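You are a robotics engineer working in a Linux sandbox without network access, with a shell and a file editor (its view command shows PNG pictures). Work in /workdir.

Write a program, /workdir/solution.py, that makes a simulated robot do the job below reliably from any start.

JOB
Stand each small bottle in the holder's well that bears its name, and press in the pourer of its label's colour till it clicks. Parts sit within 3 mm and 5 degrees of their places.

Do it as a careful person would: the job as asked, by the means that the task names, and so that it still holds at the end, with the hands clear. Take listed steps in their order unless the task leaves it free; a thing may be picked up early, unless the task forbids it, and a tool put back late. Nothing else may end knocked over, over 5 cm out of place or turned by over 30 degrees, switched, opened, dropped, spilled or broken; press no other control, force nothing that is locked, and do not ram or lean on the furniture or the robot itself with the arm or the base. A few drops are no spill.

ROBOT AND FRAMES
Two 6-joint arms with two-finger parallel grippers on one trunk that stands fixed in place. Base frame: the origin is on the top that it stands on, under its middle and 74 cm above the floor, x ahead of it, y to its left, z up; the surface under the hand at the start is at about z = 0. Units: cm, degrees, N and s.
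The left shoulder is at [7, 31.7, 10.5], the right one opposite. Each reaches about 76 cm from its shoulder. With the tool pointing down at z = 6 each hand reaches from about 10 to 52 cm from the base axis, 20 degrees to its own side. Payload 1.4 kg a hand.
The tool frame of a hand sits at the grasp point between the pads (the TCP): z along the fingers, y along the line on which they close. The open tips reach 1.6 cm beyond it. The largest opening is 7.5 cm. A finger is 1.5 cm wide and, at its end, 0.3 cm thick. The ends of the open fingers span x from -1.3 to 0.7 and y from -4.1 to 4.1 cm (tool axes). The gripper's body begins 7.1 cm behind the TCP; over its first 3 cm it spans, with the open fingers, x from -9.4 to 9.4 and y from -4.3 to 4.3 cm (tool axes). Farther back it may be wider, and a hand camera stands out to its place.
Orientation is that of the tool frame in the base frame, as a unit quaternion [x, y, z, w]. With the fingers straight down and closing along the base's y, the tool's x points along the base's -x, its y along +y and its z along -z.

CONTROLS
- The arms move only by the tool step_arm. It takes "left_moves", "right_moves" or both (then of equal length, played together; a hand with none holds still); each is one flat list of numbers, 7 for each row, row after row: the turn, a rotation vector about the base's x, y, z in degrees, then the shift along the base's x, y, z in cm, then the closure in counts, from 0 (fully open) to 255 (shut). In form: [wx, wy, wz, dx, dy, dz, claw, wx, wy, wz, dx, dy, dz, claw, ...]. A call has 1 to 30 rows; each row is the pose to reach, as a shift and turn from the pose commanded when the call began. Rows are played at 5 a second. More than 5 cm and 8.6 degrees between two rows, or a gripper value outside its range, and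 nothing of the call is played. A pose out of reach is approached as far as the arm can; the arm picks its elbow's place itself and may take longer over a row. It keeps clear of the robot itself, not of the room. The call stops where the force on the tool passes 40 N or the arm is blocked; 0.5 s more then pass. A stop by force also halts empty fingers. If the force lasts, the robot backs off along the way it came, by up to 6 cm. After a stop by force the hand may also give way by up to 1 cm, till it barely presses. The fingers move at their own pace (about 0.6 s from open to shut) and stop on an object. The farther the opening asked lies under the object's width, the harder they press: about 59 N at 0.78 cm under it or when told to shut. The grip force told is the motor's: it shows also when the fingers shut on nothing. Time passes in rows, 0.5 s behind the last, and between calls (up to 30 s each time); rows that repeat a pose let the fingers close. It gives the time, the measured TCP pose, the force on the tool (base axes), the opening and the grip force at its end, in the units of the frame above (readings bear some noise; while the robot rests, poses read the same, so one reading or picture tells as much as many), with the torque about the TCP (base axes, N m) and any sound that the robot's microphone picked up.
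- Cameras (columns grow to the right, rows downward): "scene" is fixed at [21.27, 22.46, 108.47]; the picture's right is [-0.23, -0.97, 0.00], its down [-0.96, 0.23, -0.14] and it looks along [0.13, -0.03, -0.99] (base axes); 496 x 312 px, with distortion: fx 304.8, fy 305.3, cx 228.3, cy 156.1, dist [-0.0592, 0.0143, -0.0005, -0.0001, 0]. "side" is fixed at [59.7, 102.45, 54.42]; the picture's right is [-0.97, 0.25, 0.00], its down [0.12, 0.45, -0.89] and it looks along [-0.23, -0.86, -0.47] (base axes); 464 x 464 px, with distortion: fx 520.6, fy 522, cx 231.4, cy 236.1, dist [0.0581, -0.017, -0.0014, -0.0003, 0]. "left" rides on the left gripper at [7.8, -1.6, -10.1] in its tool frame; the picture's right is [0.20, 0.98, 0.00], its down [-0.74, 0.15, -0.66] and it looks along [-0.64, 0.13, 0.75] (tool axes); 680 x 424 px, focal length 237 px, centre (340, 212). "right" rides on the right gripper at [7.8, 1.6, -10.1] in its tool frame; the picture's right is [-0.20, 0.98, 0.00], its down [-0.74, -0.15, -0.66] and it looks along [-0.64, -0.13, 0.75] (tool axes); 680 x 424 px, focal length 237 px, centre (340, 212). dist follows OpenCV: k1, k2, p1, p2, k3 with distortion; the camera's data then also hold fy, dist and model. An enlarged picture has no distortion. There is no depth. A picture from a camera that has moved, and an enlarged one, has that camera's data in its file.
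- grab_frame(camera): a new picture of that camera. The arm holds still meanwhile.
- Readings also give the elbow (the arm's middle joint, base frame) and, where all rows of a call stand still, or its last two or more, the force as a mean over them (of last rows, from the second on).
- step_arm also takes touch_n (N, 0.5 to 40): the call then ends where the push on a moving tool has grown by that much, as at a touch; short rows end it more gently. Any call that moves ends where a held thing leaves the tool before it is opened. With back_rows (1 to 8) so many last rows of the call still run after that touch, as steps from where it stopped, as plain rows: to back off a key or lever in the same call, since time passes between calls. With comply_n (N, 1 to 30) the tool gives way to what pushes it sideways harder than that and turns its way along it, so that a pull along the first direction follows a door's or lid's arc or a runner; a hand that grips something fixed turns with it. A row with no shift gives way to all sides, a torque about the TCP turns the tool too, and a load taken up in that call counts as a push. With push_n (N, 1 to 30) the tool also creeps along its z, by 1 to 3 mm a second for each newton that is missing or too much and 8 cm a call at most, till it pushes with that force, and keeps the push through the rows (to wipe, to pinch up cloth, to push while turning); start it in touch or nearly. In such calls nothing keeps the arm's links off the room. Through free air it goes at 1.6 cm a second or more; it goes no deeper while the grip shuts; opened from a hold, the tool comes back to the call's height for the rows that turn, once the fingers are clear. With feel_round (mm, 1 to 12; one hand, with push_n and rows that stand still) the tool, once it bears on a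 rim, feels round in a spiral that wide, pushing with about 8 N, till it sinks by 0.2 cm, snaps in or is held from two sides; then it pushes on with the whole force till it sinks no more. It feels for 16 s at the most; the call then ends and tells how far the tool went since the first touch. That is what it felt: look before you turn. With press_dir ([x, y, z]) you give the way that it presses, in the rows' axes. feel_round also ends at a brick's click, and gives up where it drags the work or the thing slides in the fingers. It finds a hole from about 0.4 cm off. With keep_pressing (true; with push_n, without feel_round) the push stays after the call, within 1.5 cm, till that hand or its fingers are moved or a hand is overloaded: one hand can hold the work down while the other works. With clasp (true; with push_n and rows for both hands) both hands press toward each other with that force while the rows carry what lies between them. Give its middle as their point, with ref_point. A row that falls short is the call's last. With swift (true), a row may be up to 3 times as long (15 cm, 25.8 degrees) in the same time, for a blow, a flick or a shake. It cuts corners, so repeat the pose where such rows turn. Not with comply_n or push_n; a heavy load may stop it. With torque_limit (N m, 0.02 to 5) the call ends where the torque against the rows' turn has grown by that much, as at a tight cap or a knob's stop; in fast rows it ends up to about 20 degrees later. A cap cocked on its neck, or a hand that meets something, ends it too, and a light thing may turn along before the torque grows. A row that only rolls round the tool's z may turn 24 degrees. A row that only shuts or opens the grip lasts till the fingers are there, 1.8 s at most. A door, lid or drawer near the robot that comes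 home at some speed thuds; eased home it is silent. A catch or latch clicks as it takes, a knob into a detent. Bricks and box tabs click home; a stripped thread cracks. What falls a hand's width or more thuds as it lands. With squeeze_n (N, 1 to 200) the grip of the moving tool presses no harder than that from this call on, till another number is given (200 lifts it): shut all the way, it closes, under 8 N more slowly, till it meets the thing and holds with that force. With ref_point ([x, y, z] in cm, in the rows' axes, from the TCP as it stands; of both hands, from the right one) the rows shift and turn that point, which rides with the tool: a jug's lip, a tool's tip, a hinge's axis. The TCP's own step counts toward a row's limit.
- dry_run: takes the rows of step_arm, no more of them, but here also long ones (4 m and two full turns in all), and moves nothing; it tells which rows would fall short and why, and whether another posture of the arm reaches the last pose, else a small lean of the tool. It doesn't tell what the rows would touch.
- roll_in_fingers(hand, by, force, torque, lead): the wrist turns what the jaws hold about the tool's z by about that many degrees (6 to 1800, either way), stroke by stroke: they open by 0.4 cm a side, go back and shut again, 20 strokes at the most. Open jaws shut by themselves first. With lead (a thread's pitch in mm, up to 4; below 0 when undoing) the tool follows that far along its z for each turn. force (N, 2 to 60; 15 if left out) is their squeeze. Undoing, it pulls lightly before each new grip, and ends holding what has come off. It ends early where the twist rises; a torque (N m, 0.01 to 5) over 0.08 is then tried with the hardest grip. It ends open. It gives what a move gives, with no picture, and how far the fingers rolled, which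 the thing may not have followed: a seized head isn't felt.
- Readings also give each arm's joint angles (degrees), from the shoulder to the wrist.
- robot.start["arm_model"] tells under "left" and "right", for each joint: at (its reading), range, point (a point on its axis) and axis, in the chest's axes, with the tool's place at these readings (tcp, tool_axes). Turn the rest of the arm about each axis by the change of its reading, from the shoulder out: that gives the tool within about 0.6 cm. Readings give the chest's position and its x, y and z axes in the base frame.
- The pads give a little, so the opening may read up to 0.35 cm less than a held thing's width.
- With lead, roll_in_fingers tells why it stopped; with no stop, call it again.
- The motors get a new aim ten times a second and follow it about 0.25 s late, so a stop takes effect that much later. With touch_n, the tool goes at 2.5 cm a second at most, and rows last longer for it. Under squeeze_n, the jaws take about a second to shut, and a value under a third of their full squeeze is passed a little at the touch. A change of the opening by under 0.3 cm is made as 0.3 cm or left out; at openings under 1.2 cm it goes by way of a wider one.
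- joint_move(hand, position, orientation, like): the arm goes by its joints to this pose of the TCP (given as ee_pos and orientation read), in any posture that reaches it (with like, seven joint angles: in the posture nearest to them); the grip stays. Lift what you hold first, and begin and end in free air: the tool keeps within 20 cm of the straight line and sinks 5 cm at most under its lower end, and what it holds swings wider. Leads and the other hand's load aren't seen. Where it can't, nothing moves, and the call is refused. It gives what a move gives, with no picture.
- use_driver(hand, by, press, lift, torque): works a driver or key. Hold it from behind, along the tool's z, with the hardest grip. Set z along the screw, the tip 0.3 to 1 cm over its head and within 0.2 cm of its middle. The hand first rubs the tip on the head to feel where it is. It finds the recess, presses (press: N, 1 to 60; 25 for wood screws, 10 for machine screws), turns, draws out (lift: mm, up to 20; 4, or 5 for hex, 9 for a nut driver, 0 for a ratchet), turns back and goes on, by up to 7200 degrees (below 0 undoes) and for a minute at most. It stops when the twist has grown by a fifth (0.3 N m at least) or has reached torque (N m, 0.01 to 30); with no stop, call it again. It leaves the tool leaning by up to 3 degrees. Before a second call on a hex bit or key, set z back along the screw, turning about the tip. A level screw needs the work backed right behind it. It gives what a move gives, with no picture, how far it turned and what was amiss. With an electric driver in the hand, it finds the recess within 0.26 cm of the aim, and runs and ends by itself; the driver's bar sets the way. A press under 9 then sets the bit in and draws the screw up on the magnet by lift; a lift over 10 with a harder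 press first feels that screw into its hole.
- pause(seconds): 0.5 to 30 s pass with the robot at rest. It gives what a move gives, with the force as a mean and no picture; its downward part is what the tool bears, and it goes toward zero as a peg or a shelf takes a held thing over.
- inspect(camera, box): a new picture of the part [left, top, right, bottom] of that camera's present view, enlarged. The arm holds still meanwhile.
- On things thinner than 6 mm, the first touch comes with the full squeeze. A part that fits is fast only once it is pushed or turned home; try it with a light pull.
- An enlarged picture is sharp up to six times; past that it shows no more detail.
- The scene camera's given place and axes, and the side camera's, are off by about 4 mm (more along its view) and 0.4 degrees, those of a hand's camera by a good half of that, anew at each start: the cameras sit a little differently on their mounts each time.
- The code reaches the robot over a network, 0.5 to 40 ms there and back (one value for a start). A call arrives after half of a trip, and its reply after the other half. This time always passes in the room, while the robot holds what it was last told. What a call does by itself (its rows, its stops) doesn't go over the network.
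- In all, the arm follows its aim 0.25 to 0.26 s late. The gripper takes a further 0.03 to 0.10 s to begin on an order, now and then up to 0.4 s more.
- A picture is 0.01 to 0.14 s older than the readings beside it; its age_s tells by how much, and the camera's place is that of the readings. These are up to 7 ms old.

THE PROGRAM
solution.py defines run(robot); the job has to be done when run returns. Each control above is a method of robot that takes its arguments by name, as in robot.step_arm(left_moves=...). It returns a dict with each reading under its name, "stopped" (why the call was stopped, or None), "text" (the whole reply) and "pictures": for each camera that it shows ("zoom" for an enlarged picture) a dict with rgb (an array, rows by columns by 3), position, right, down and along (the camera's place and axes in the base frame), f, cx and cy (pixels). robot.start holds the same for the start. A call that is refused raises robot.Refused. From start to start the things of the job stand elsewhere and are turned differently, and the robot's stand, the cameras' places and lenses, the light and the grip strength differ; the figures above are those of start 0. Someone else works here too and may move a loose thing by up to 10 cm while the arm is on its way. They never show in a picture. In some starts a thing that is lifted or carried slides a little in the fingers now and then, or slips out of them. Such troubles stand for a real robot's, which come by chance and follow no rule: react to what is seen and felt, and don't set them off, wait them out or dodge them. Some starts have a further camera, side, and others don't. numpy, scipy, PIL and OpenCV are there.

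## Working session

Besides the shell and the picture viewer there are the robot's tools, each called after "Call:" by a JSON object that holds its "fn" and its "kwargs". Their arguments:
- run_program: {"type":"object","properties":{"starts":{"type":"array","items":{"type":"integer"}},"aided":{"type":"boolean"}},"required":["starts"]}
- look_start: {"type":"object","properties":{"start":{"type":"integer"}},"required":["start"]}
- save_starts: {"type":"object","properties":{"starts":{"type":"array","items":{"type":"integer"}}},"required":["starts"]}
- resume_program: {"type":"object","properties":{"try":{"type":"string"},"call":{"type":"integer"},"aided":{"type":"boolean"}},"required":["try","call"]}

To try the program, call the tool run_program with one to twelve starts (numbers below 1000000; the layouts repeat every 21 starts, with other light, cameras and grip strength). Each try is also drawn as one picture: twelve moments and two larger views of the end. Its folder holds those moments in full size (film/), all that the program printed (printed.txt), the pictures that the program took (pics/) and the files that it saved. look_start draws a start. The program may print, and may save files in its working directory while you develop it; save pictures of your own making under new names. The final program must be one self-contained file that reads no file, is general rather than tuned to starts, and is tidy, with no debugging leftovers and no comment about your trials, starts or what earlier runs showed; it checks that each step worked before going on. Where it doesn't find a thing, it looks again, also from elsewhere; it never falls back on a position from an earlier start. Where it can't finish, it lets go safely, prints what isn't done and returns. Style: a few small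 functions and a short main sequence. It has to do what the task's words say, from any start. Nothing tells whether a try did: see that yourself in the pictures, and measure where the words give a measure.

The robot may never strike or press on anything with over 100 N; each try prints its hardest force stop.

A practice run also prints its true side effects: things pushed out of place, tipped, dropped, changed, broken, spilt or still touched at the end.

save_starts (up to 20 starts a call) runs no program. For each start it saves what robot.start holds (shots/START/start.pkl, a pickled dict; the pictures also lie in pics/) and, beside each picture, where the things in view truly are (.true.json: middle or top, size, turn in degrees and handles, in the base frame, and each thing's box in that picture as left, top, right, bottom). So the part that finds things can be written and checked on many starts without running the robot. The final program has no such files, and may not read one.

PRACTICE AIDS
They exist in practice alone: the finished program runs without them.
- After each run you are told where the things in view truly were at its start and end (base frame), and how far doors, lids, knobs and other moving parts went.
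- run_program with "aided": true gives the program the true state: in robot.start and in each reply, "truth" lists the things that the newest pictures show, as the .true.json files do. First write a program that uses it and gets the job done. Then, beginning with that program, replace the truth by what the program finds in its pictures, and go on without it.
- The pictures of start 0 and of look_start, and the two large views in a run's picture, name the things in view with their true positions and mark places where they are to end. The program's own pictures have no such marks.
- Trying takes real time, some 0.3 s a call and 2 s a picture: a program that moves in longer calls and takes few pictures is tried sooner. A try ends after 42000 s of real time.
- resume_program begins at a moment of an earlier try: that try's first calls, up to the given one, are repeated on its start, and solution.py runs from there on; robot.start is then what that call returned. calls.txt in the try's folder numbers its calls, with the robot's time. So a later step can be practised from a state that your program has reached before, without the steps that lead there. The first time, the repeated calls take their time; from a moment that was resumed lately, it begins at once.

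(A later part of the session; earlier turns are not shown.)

```bash
cd /workdir; cat $(ls -d runs/* | tail -1)/printed.txt | cut -c1-230
```

```text
[[1.   0.73 0.82 0.86 0.47 0.91 1.   0.56 0.97 0.   0.   0.  ]
 [0.   0.   0.   0.83 0.57 0.91 1.   0.47 0.94 1.   0.74 1.  ]] [ 40.34 -17.08  -0.21]
calib 6 [-1.01 -0.24  0.56  1.37  1.3   2.14  0.92 -0.09 -0.34 -0.09 -0.1  -0.51 -0.31  0.16 -0.02] [[-0.09 -0.01  0.02  0.03 -0.07 -0.12]
 [-0.    0.03 -0.06 -0.54 -0.21  0.26]
 [-0.05 -0.05 -0.15  0.37 -0.3  -0.14]
 [-0.03  0.05 -0.04  0.02 -0.01  0.08]
 [ 0.07  0.09  0.05 -0.49  0.09 -0.09]
 [ 0.09 -0.04 -0.01  0.24  0.27 -0.08]]
[[0.52 0.16 0.52 0.4 ]
 [0.55 0.31 0.63 0.43]] [31.97  5.34  0.  ] [ 0.37  0.02  0.16  0.45  0.27 -0.25]
at grasp       t=38.7 tool [31.95  5.42 11.24] aim-q [-0.51  1.18 -0.8  -0.47  0.47  0.46] F [-1.1 -2.1 -1.5] open 7.51 
[ 0.02 -0.08 -0.14 -0.3   0.11 -0.33]
shut           t=40.6 tool [32.08  5.36 11.24] aim-q [-0.34  1.13 -0.73 -0.48  0.5   0.45] F [-1.76 -2.43 -0.05] open 2.35 
lifted         t=42.5 tool [31.93  5.05 15.32] aim-q [-0.27  0.41 -1.51  0.12  0.49  0.36] F [-3.  -3.2 -4.4] open 2.35 
{'name': 'spiced rum bottle', 'centre': [31.2, 5.5, 10.0], 'size': [5.4, 5.4, 11.8], 'yaw': 54.0, 'tilt': 2, 'foot_top_z': [3.9, 16.0]}
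above          t=45.1 tool [30.84 -8.5  15.37] aim-q [-0.37 -1.01 -0.35 -1.29  0.23  0.33] F [ 2.2  2.  -0.6] open 2.35 
[[0.54 0.39 0.55 0.38]
 [0.54 0.2  0.53 0.37]] 15.310525551438332 [0.01 0.02 0.02 0.08 0.08 0.03] [ 0.28  0.19  0.14  0.21  0.08 -0.22]
bottle at [30.87 -8.2   3.94] [-0. -0.  1.] well [31.35 -8.04 -0.  ] {'name': 'spiced rum bottle', 'centre': [30.4, -7.8, 10.1], 'size': [5.4, 5.4, 11.8], 'yaw': 42.0, 'tilt': 1, 'foot_top_z': [4.1, 16.1]}
settled        t=50.5 tool [31.38 -7.91 16.35] aim-q [-0.19 -1.41 -1.45 -0.96  0.24  0.59] F [ 0.3  0.5 -3.6] open 2.35 
[-0.11 -0.21 -0.27 -0.34  0.44 -0.27]
[[0.53 0.27 0.54 0.38]
 [0.56 0.17 0.54 0.38]] 14.70262399315834 [0.02 0.02 0.02 0.09 0.09 0.03] [ 0.28  0.05  0.13  0.24  0.04 -0.08]
bottle at [31.64 -7.84  4.94] [-0.01 -0.01  1.  ] well [31.35 -8.04 -0.  ] {'name': 'spiced rum bottle', 'centre': [31.1, -7.5, 11.0], 'size': [5.4, 5.4, 11.8], 'yaw': 42.0, 'tilt': 2, 'foot_top_z': [5.0, 17.0]}
settled        t=55.9 tool [31.18 -8.14 15.29] aim-q [ 0.19 -1.94  0.36 -1.3   0.23 -0.56] F [ 1.5  2.4 -1.3] open 2.35 
[ 0.15  0.06  0.03  0.07 -0.24  0.26]
[[0.53 0.39 0.55 0.34]
 [0.53 0.17 0.54 0.41]] 14.97296667098999 [0.01 0.02 0.02 0.08 0.08 0.03] [ 0.26 -0.02  0.15  0.31  0.11 -0.12]
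bottle at [31.22 -8.17  3.79] [0.01 0.01 1.  ] well [31.35 -8.04 -0.  ] {'name': 'spiced rum bottle', 'centre': [30.8, -7.7, 9.9], 'size': [5.4, 5.4, 11.8], 'yaw': 41.0, 'tilt': 1, 'foot_top_z': [4.0, 15.9]}
settled        t=57.1 tool [31.25 -8.18 15.33] aim-q [ 0.32 -1.71 -0.03 -1.03  0.23 -0.56] F [ 1.9  1.4 -1.1] open 2.35 
[ 0.02  0.05  0.05 -0.11  0.06  0.01]
down 0.5       t=58.2 tool [31.27 -8.14 15.12] aim-q [ 0.42  0.36  0.57 -1.6   0.14 -0.56] F [ 0.7  0.3 -1.5] open 2.35 
down 1         t=59.3 tool [31.31 -8.12 14.47] aim-q [ 0.43 -1.77  0.84 -1.78 -0.59 -0.56] F [ 1.5  1.8 -1.1] open 2.35 
down 1.5       t=60.2 tool [31.3  -8.11 13.85] aim-q [ 0.42 -1.92  0.93 -1.8  -0.6  -0.56] F [ 2.1  1.7 -1.4] open 2.35 
down 2         t=61.1 tool [31.28 -8.11 13.26] aim-q [ 0.4  -2.08  0.83 -1.66 -0.61 -0.46] F [ 2.8  1.9 -1.2] open 2.35 
down 2.5       t=62.0 tool [31.26 -8.15 12.82] aim-q [ 0.42 -1.9   0.48 -1.35 -0.6  -0.46] F [ 2.4  1.3 -1.7] open 2.35 
down 3         t=63.1 tool [31.27 -8.13 12.23] aim-q [ 0.35  0.39  0.1  -0.98 -0.48 -0.46] F [ 0.   0.2 -1.3] open 2.35 
down 3.3       t=64.0 tool [31.23 -8.08 12.19] aim-q [ 0.38  0.36  0.35 -1.22  0.53 -0.47] F [ 0.3 -0.8  1.9] open 2.35 
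open           t=66.0 tool [31.48 -7.77 12.24] aim-q [ 0.26  0.39  0.29 -0.2   0.57 -0.45] F [0.42 0.02 1.27] open 7.51 
{'name': 'spiced rum bottle', 'centre': [30.9, -7.6, 6.9], 'size': [5.4, 5.4, 11.8], 'yaw': 41.0, 'tilt': 0, 'foot_top_z': [1.0, 12.8]}
[[0.78 0.   0.92 0.33]
 [0.77 0.15 0.9  0.33]] [ 17.43 -13.65  -0.  ] [ 0.2  -0.    0.11  0.36  0.13  0.  ]
at grasp       t=76.2 tool [ 17.4  -13.82   6.78] aim-q [-0.23  0.52  0.82  0.38 -0.56 -0.65] F [-0.7 -1.2  0. ] open 7.51 
[ 0.03  0.17  0.02  0.21 -0.13  0.31]
shut           t=77.9 tool [ 17.39 -13.81   6.78] aim-q [-0.2   0.56  0.8   0.41 -0.64 -0.65] F [-0.57  0.76  2.65] open 5.32 
lifted         t=80.0 tool [ 17.41 -13.97  11.55] aim-q [ 0.05  0.11 -1.67  0.35 -0.57 -0.64] F [-1.3 -0.9 -4. ] open 5.32 
{'name': 'peach syrup bottle', 'centre': [16.9, -13.5, 10.6], 'size': [5.4, 5.4, 11.8], 'yaw': 1.0, 'tilt': 1, 'foot_top_z': [4.7, 16.6]}
above          t=83.3 tool [ 37.15 -14.14  11.6 ] aim-q [-0.33  0.46 -1.79  0.31 -0.6  -0.83] F [-2.5 -1.  -4.5] open 5.32 
[[0.59 0.21 0.89 0.34]
 [0.54 0.39 0.91 0.3 ]] 14.926713228225708 [0.01 0.01 0.02 0.08 0.08 0.03] [ 0.1   0.21  0.1   0.02 -0.28 -0.38]
bottle at [ 37.23 -13.82   4.83] [0.01 0.   1.  ] well [ 37.34 -14.07  -0.  ] {'name': 'peach syrup bottle', 'centre': [36.8, -13.4, 10.8], 'size': [5.4, 5.4, 11.8], 'yaw': -27.0, 'tilt': 0, 'foot_top_z': [4.8, 16.7]}
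settled        t=87.7 tool [ 37.25 -14.14  11.47] aim-q [-0.14 -1.99 -1.47 -1.13  0.45  0.68] F [ 0.2  0.5 -4.2] open 5.32 
[-0.05 -0.03 -0.05 -0.16  0.07  0.11]
[[0.6  0.19 0.91 0.38]
 [0.56 0.39 0.9  0.31]] 15.029037922620773 [0.01 0.01 0.01 0.08 0.07 0.03] [ 0.21  0.14  0.17  0.2   0.03 -0.22]
bottle at [ 37.33 -14.14   4.55] [0. 0. 1.] well [ 37.34 -14.07  -0.  ] {'name': 'peach syrup bottle', 'centre': [37.0, -13.7, 10.5], 'size': [5.4, 5.4, 11.8], 'yaw': -27.0, 'tilt': 0, 'foot_top_z': [4.6, 16.4]}
settled        t=90.2 tool [ 37.16 -14.19  10.67] aim-q [ 0.29  0.61 -1.83 -0.98 -0.8  -0.94] F [-2.2 -1.2 -4. ] open 5.32 
[ 0.03  0.02  0.05  0.02  0.03 -0.19]
[[0.6  0.19 0.91 0.32]
 [0.57 0.41 0.9  0.28]] 15.223083943128586 [0.01 0.01 0.01 0.07 0.07 0.03] [ 0.18  0.11  0.08  0.08 -0.08 -0.33]
bottle at [ 37.35 -14.11   3.95] [-0. -0.  1.] well [ 37.34 -14.07  -0.  ] {'name': 'peach syrup bottle', 'centre': [37.0, -13.6, 9.9], 'size': [5.4, 5.4, 11.8], 'yaw': -27.0, 'tilt': 0, 'foot_top_z': [4.0, 15.8]}
settled        t=90.2 tool [ 37.19 -14.23  10.76] aim-q [ 0.29  0.61 -1.83 -0.98 -0.8  -0.94] F [-2.2 -1.2 -4. ] open 5.32 
[ 0.01  0.05 -0.05 -0.09  0.1  -0.  ]
down 0.5       t=91.7 tool [ 37.32 -14.07  10.12] aim-q [ 0.17  0.15  0.41 -1.14 -0.6  -0.84] F [ 0.3 -1.6 -1.4] open 5.32 
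down 1         t=92.8 tool [ 37.23 -14.15   9.72] aim-q [-0.07 -2.07  0.5  -1.14  0.4  -0.54] F [ 2.5  0.6 -1.4] open 5.32 
down 1.5       t=93.7 tool [ 37.09 -14.15   9.21] aim-q [ 0.06 -1.99  0.35 -1.18  0.41  0.5 ] F [ 2.7  1.6 -2.1] open 5.32 
down 2         t=94.8 tool [ 37.17 -14.19   8.8 ] aim-q [-0.04  0.32  0.32 -1.23  0.33  0.39] F [-0.8 -0.6 -2.3] open 5.32 
down 2.5       t=95.8 tool [ 37.23 -14.24   8.25] aim-q [ 0.08  0.4   0.28 -1.21 -0.77 -0.62] F [-0.1 -0.3 -1.2] open 5.32 
down 3         t=96.7 tool [ 37.14 -14.24   7.75] aim-q [ 0.04  0.53  0.21 -1.32 -0.56  0.72] F [-0.3 -0.3  1.5] open 5.32 
down 3.3       t=97.6 tool [ 37.12 -14.14   7.71] aim-q [-0.05  0.69  0.69 -2.05  0.44  0.85] F [-0.6 -1.   4.3] open 5.32 
open           t=100.1 tool [ 37.13 -14.22   7.77] aim-q [ 0.05  0.77  0.74 -2.16  0.54  0.95] F [0.01 0.03 0.12] open 7.51 
{'name': 'peach syrup bottle', 'centre': [37.0, -13.7, 6.9], 'size': [5.4, 5.4, 11.8], 'yaw': -27.0, 'tilt': 0, 'foot_top_z': [1.0, 12.8]}
([-1.0059258839812557, -0.24366996000903707, 0.5646061737648598, 1.3681511348133113, 1.3027709442412045, 2.136474412538866, 0.9245316260453139, -0.08552711139885069, -0.3409423245765139, -0.0872638363232082, -0.09869983596537621, 
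```

```bash
cd /workdir; wc -l src/*.py exp/*.py tools/*; cat src/a_geometry.py src/b_things.py
```

```text
   76 src/a_geometry.py
   67 src/b_things.py
  215 src/c_arm.py
  161 src/d_seeing.py
  134 src/e_looking.py
   33 exp/dev.py
   25 exp/e2.py
   11 exp/e3.py
   41 exp/e4.py
   77 exp/lib0.py
   21 exp/t1.py
   46 exp/t2.py
   44 exp/t3.py
   17 exp/t4.py
   94 exp/vis0.py
    3 tools/build.sh
   20 tools/kin0.py
   14 tools/mont.py
   21 tools/util.py
 1120 total
"""Stand four bottles in their named wells and press a pourer of the same colour into each.

Lengths are in cm and angles in degrees. A pose is a 4 x 4 matrix in the base frame.
"""
import itertools
from dataclasses import dataclass, field

import cv2
import numpy as np
from numpy.linalg import inv, norm
from scipy.optimize import least_squares
from scipy.sparse.csgraph import dijkstra
from scipy.spatial.transform import Rotation

COLOURS = ("blue", "orange", "green", "red")  # in the leaflet's order
WELLS = (-12.75, -4.25, 4.25, 12.75)
HOLDER_TOP, WELL_FLOOR, WELL_RADIUS = 3.4, 1.0, 2.8
HOLES, BLOCK_TOP = (-7.5, -2.5, 2.5, 7.5), 2.8
MOUTH = 11.8  # above the bottle's foot
CORK, COLLAR = 2.0, 2.75  # the cork's length and the collar's middle, from the cork's end
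UP = np.array([0.0, 0.0, 1.0])


class Setback(Exception):
    """A step did not work out; it can be tried anew after another look."""


# ---------------------------------------------------------------- geometry

def pose(place=(0, 0, 0), turn=(0, 0, 0)):
    """A pose from a place and a rotation vector or matrix."""
    T = np.eye(4)
    T[:3, 3] = place
    T[:3, :3] = turn if np.ndim(turn) == 2 else cv2.Rodrigues(np.radians(np.array(turn, float)))[0]
    return T


def apply(T, points):
    return np.asarray(points) @ T[:3, :3].T + T[:3, 3]


def nudged(T, change):
    """T, shifted by change[:3] and turned about its own origin by change[3:]."""
    return pose(T[:3, 3] + change[:3], change[3:]) @ pose(turn=T[:3, :3])


def gap(A, B):
    """The change that takes pose A to pose B."""
    return np.r_[B[:3, 3] - A[:3, 3], Rotation.from_matrix(B[:3, :3] @ A[:3, :3].T).as_rotvec(degrees=True)]


def raised(T, height):
    return pose(height * UP) @ T


def unit(v):
    return v / (norm(v, axis=-1, keepdims=True) + 1e-9)


def tilt(T):
    return np.degrees(np.arccos(np.clip(T[2, 2], -1, 1)))


def ramp(x, low, high):
    return np.clip((x - low) / (high - low), 0, 1)


def ring(radius, z, x=0.0, corners=32):
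    a = (np.arange(corners) + 0.5) * 2 * np.pi / corners
    return np.c_[x + radius * np.cos(a), radius * np.sin(a), np.full(corners, z)]


def cuboid(xs, ys, zs):
    return np.array(list(itertools.product(xs, ys, zs)), float)


# ---------------------------------------------------------------- things

@dataclass(eq=False)
class Thing:
    kind: str
    pose: np.ndarray
    colour: object = None  # for the holder, the colours of its four name labels


def outlines(thing):
    """The convex patches that a thing shows: (corners, shade, 1 if the shade is inside, else -1)."""
    c = thing.colour
    if thing.kind == "bottle":
        return [(np.r_[ring(2.73, 2.5), ring(2.73, 6.85)], c, 1), (ring(2.73, 6.85), c, -1),
                (np.r_[ring(1.28, 9.52), ring(1.28, 10.8)], c, 1), (ring(1.28, 10.8), c, -1)]
    if thing.kind == "pourer":
        return [(np.r_[ring(1.4, 2.0), ring(1.515, 2.1), ring(1.515, 3.4), ring(1.4, 3.5)], c, 1),
                (np.r_[ring(0.62, 0.0), ring(0.7, 0.1), ring(0.76, 1.9)], "dark", 1)]
    if thing.kind == "block":
        return [(cuboid((-10, 10), (-2.5, 2.5), (0, BLOCK_TOP)), "dark", 1)]
    if thing.kind == "leaflet":
        return [(np.array([[x, y, z] for x in (-21, 21) for y, z in ((0, 0.3), (15.1, 26.5))]), "paper", 1)]
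    patches = []
    for x, label, ends in zip(WELLS, c, ((-17.5, -8.5), (-8.5, 0), (0, 8.5), (8.5, 17.5))):
        patches += [(cuboid((x - 3.6, x + 3.6), (-5.7, -3.6), [HOLDER_TOP]), label, 1),
                    (cuboid(ends, (-6, 4), [HOLDER_TOP]), "wood", 1),
                    (ring(WELL_RADIUS, HOLDER_TOP - 0.25, x), "wood", -1)]
    return patches


BALLS = {  # x, y, z, radius: stand-ins for a carried thing
    "bottle": np.array([[0, 0, 6.5, 2.9], [0, 0, 3, 2.9], [0, 0, 10.7, 1.5]]
                       + [[*p, 0.8] for p in ring(2.0, 0.8, corners=8)]),
    "pourer": np.array([[0, 0, 0.7, 0.75], [0, 0, COLLAR, 1.5], [0, 0, 4.7, 0.6], [0.5, 0, 6.3, 0.6],
                        [1.3, 0, 7.6, 0.5]])}


def solid(local, middle, half):
    """Distance of points from a box (three half sizes) or an upright cylinder (radius, half height)."""
    d = np.abs(local - middle)
    if len(half) == 2:
        d = np.stack([np.hypot(d[..., 0], d[..., 1]), d[..., 2]], -1)
    d = d - half
    return norm(np.maximum(d, 0), axis=-1) + np.minimum(d.max(-1), 0)


def distance(thing, points):
    """Distance of points from a thing's surface."""
    p = apply(inv(thing.pose), points)
    if thing.kind == "bottle":
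        return np.min([solid(p, (0, 0, 4.2), (2.75, 4.2)), solid(p, (0, 0, 8.6), (2.0, 0.4)),
                       solid(p, (0, 0, 10), (1.3, 1.8))], axis=0)
    if thing.kind == "pourer":
        return np.min([norm(p - ball[:3], axis=-1) - ball[3] for ball in BALLS["pourer"]], axis=0)
    if thing.kind == "block":
        return solid(p, (0, 0, 1.4), (10, 2.5, 1.4))
    if thing.kind == "leaflet":
        return solid(apply(pose(turn=(30, 0, 0)), p), (0, 10, 15), (21.5, 10.3, 16))
    if thing.kind == "pole":
        return np.minimum(solid(p, (0, 0, 5), (4.8, 5)), solid(p, (-1.5, 0, 50), (3.5, 50)))
    if thing.kind == "arm":
        return solid(p, (3, 0, 25), (24, 7, 25))
    off_well = np.hypot(np.abs(np.abs(p[..., 0]) - 8.5) - 4.25, p[..., 1])
    hollow = np.minimum(WELL_RADIUS - off_well, p[..., 2] - WELL_FLOOR)
    return np.maximum(solid(p, (0, -1, 0), (17.5, 5, HOLDER_TOP)), hollow)
```

```bash
cd /workdir; cat src/c_arm.py
```

```text
# ---------------------------------------------------------------- the arm

# Joints: swivel, shoulder, elbow, wrist pitch, wrist yaw, roll. At zero the forearm is level and the tool
# points down. For each: its axis and its place in the link before it.
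JOINTS = ((2, (0, 0, 0)), (1, (2, 0, 0)), (1, (0, 0, 26.4)), (1, (24.5, 0, 6)), (0, (0, 0, -7.4)), (2, (0, 0, 0)))
TOOL = pose((-4.4, 0, -16.63), (0, 180, 0))
LOWEST, HIGHEST = np.array([-146, -70, -80, -160, -86, -116]), np.array([146, 110, 75, -4, 86, 116])
SWEEP = np.array([0.6, 0.6, 0.5, 0.35, 0.3, 0.2])  # cm that the hand goes for each degree of a joint
FULL_OPENING = 7.5


def link_poses(base, q):
    """Poses of the six links and the tool, for one set of joint angles or many."""
    q, T, poses = np.radians(q), base, []
    for (axis, place), angle in zip(JOINTS, q.T):
        step = np.tile(pose(place), q.shape[:-1] + (1, 1))
        i, j = (axis + 1) % 3, (axis + 2) % 3
        step[..., i, i] = step[..., j, j] = np.cos(angle)
        step[..., j, i], step[..., i, j] = np.sin(angle), -np.sin(angle)
        T = T @ step
        poses.append(T)
    return poses + [T @ TOOL]


def joint_angles(base, tool):
    """Joint angles for one tool pose or many; nan where it is too far."""
    W = inv(base) @ tool @ inv(TOOL)
    x, y, z = W[..., :3, 3].T
    swivel = np.arctan2(y, x)
    c, s = np.cos(swivel)[..., None], np.sin(swivel)[..., None]
    ahead, across = c * W[..., 0, :3] + s * W[..., 1, :3], c * W[..., 1, :3] - s * W[..., 0, :3]
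    pitch = np.arctan2(ahead[..., 2], W[..., 2, 2])
    r, h = np.hypot(x, y) - 2 + 7.4 * np.sin(pitch), z + 7.4 * np.cos(pitch)
    upper, fore, span = 26.4, np.hypot(24.5, 6), np.hypot(r, h)
    with np.errstate(invalid="ignore"):
        shoulder = np.arctan2(r, h) - np.arccos((upper ** 2 + span ** 2 - fore ** 2) / (2 * upper * span))
        elbow = np.arccos((span ** 2 - upper ** 2 - fore ** 2) / (2 * upper * fore)) - np.arctan2(24.5, 6)
    return np.degrees(np.stack([swivel, shoulder, elbow, pitch - shoulder - elbow,
                                -np.arcsin(np.clip(across[..., 2], -1, 1)),
                                np.arctan2(across[..., 0], across[..., 1])], -1))


def slack(q):
    """Degrees that are left to the nearest end of a joint's range."""
    return np.nan_to_num(np.minimum(q - LOWEST, HIGHEST - q).min(-1), nan=-99)


def hand_balls(opening, lens):
    """Balls (x, y, z, radius) that fill the hand, with more to spare the farther they are from the tips."""
    balls = [(x, side * (opening / 2 + r), z, r) for side in (-1, 1) for z, r, xs in (
        (1.45, 0.15, (-0.55, 0.55)), (0.3, 0.28, (-1.7, -0.6, 0.45)), (-1.2, 0.48, (-3, -1.4, 0.25)),
        (-3, 0.72, (-4.4, -2.2, 0)), (-5, 1.0, (-6.2, -3.2, -0.3)), (-6.4, 1.15, (-8.3, -5.7, -3, -0.4))) for x in xs]
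    balls += [(*p, 1.5) for p in cuboid((-8, -5.5, -3, -0.5), (-3, 0, 3), [-8.4])]
    balls += [(-4.4, 0, z, 3.1) for z in (-11.5, -14.5, -17)]
    balls += [(x, lens[1, 3] * x / 8, -11.3, r) for x, r in ((1.5, 0.8), (4, 0.8), (6.5, 0.8), (8.8, 1.6))]
    balls = np.array(balls)
    balls[:, 3] += 0.08 * (1.45 - balls[:, 2])
    return balls


LINK_BALLS = {1: np.array([(0, 0, z, 4.2) for z in (6, 11, 16, 21, 26)]),
              2: np.array([(x, 0, 6, 4.2) for x in (3, 8, 13, 18, 24)]),
              3: np.array([(4, 0, -3, 4.0), (6.8, 0, -7.4, 5.0)])}


class Arm:
    """One arm, with what is known of its errors. Its joint angles are those that the motors read."""

    def __init__(self, robot, hand):
        self.robot, self.hand, self.side = robot, hand, 1 if hand == "right" else -1
        start = robot.start
        self.base = pose(np.array(start["chest position"]) + [*start["arm_model"][hand]["point"][0][:2], 0])
        self.errors = np.zeros(15)  # of the joints' zeros, of the base's place and of the hand's pose
        self.drift = np.eye(4)  # what the last look has shown beyond these
        self.lag = np.outer([-1, 1], [0.25, 0.8, 0.8, 0.6, 0.65, 0.7])  # aim less reading, falling and rising
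        self.claw, self.load, self.heard = 0, None, ""
        self.read(start)
        self.aim = self.q.copy()
        self.lens = inv(self.tool()) @ View(start["pictures"][hand]).pose

    def read(self, reply):
        a = reply[self.hand + "_joint angles"]
        q = np.array([self.side * a[0], a[1], a[3] - 90, a[4] - 90, self.side * (90 - a[5]), -self.side * a[6]])
        places = link_poses(self.base, q + np.r_[np.zeros((1, 6)), np.eye(6)])[-1][:, :3, 3]
        self.q = q + (reply[self.hand + "_ee_pos"] - places[0]) @ np.linalg.pinv(places[1:] - places[0])
        self.opening = reply[self.hand + "_opening"]
        self.force = np.array(reply.get(self.hand + "_mean force", reply[self.hand + "_contact_force"]))
        self.reply = reply

    def tool(self, q=None):
        """Where the tool truly is, or would be at the joint angles q."""
        e = self.errors
        q = self.q if q is None else q
        return link_poses(pose(e[6:9]) @ self.base, q + e[:6])[-1] @ pose(e[9:12], e[12:]) @ self.drift

    def solve(self, tool):
        e = self.errors
        return joint_angles(pose(e[6:9]) @ self.base, tool @ inv(pose(e[9:12], e[12:]) @ self.drift)) - e[:6]

    def clearance(self, qs, things, opening, load=None):
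        """For each set of joint angles, the least distance of arm, hand and load from table and things."""
        fit = slack(qs) >= 0
        room = np.full(len(qs), -9.0)
        if fit.any():
            links = link_poses(pose(self.errors[6:9]) @ self.base, qs[fit] + self.errors[:6])
            groups = [(links[i], balls) for i, balls in LINK_BALLS.items()]
            groups.append((self.tool(qs[fit]), hand_balls(opening, self.lens)))
            if load:
                groups.append((self.tool(qs[fit]) @ load.pose, BALLS[load.kind]))
            points = np.concatenate([np.einsum("nij,kj->nki", T[:, :3, :3], balls[:, :3]) + T[:, None, :3, 3]
                                     for T, balls in groups], 1)
            radii = np.concatenate([balls[:, 3] for _, balls in groups])
            room[fit] = (np.min([points[..., 2]] + [distance(t, points) for t in things], 0) - radii).min(1)
        return room

    def play(self, aims, **options):
        """Send one row for each set of joint angles."""
        for first in range(0, len(aims), 30):
            batch = np.array(aims[first:first + 30])
            origin = link_poses(self.base, self.aim)[-1]
            rows = [[*g[3:], *g[:3], self.claw] for g in (gap(origin, T) for T in link_poses(self.base, batch)[-1])]
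            self.read(self.robot.step_arm(**{self.hand + "_moves": np.ravel(rows).tolist()}, **options))
            self.aim = batch[-1]
            if self.reply["stopped"]:
                self.aim = self.q.copy()
                raise Setback(f"the arm was stopped: {self.reply['stopped']}")

    def follow(self, path, speed=3.5):
        """Go through the joint angles of a path at up to speed cm a row, leading each joint by its friction."""
        path = np.vstack([self.q, path])
        lead, aims = self.aim - self.q, [self.aim]
        for before, q in zip(path, path[1:]):
            lead = np.where(q - before > 0.01, self.lag[1], np.where(q - before < -0.01, self.lag[0], lead))
            aims += list(np.linspace(aims[-1], q + lead, int(np.abs(q + lead - aims[-1]).max() / 2) + 2)[1:])
        aims = np.clip(aims, LOWEST - 2, HIGHEST + 2)
        tools = link_poses(self.base, aims)[-1]
        steps = [max(norm(g[:3]) / speed, norm(g[3:]) / (2 * speed), 1e-6) for g in map(gap, tools, tools[1:])]
        done = np.r_[0, np.cumsum(steps)]
        pace = np.minimum(1, 0.4 * np.minimum(np.arange(1, done[-1] + 3), np.arange(1, done[-1] + 3)[::-1]))
        marks = np.cumsum(pace) * done[-1] / pace.sum()
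        self.play(list(np.array([np.interp(marks, done, joint) for joint in aims.T]).T) + [aims[-1]])

    def settle(self, tool, within=0.1, tries=5):
        """Bring the tool to a pose close by, joint by joint, learning how far each trails its aim."""
        goal = self.solve(tool)
        if slack(goal) < -2:
            raise Setback("a pose is out of reach")
        for _ in range(tries):
            miss = gap(self.tool(), tool)
            if norm(miss[:3]) < within and norm(miss[3:]) < 8 * within:
                break
            before, off = self.q, goal - self.q
            way, moving = (off > 0).astype(int), np.abs(off) * SWEEP > 0.4 * within
            aim = np.where(moving, goal + self.lag[way, range(6)], self.aim)
            self.play(list(np.linspace(self.aim, aim, int(np.abs(aim - self.aim).max() / 2) + 2)[1:]) + [aim])
            self.lag[way, range(6)] = np.where(moving, np.clip(self.aim - self.q, -3, 3), self.lag[way, range(6)])

    def glide(self, tool, speed=1.5):
        """Move the tool along a straight line."""
        path = self.solve(line(self.tool(), tool))[1:]
        if slack(path).min() < -2:
            raise Setback("a pose is out of reach")
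        self.follow(path, speed)

    def grip(self, opening, **options):
        self.claw = round(255 * (1 - opening / FULL_OPENING))
        self.play([self.aim] * 5, **options)


def line(A, B):
    """Poses about 1 cm apart from A to B."""
    change = gap(A, B)
    count = int(max(norm(change[:3]), norm(change[3:]) / 4)) + 2
    return np.array([nudged(A, share * change) for share in np.linspace(0, 1, count)])


def route(nodes, joints_of, clearance_of, fare):
    """The cheapest free path from the first node to the second, by way of the others, as joint angles."""
    room = clearance_of(joints_of(nodes))
    keep = (room > 2) | (np.arange(len(nodes)) < 2)
    nodes, room = nodes[keep], np.minimum(room[keep] - 0.3, 1.5)
    cost, paths = fare(nodes[:, None], nodes[None]) + 3, {}
    while True:
        before = dijkstra(cost, directed=False, indices=0, return_predecessors=True)[1]
        if before[1] < 0 or len(paths) > 600:
            raise Setback("no free way was found")
        stops = [1]
        while stops[0]:
            stops.insert(0, before[stops[0]])
        legs = list(zip(stops, stops[1:]))
        for a, b in legs:
            if (a, b) not in paths:
                share = np.linspace(0, 1, int(cost[a, b] / 1.5) + 2)
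                qs = paths[a, b] = joints_of(nodes[a] + share[:, None] * (nodes[b] - nodes[a]))
                needed = np.minimum(1.5, np.minimum(room[a] + share * cost[a, b] / 8,
                                                    room[b] + (1 - share) * cost[a, b] / 8))
                if (clearance_of(qs) < needed).any() or np.abs(np.diff(qs, axis=0)).max() > 30:
                    cost[a, b] = cost[b, a] = 0
        if all(cost[leg] for leg in legs):
            return np.vstack([paths[leg][1:] for leg in legs])


def travel(arm, goal, things):
    """Take the hand, and a pourer in it, to the joint angles goal."""
    rng = np.random.default_rng(0)
    start = np.clip(arm.q, LOWEST, HIGHEST)
    nodes = start + rng.random((400, 1)) * (goal - start)
    nodes += (rng.normal(0, 1, (400, 6)) * [10, 14, 12, 18, 15, 15] + [0, -14, -4, -18, 0, 0]) * rng.random((400, 1)) * 2
    path = route(np.vstack([start, goal, nodes]), lambda q: q,
                 lambda q: arm.clearance(q, things, arm.opening, arm.load),
                 lambda a, b: norm((a - b) * SWEEP, axis=-1))
    arm.follow(path)
    arm.drift = np.eye(4)
```

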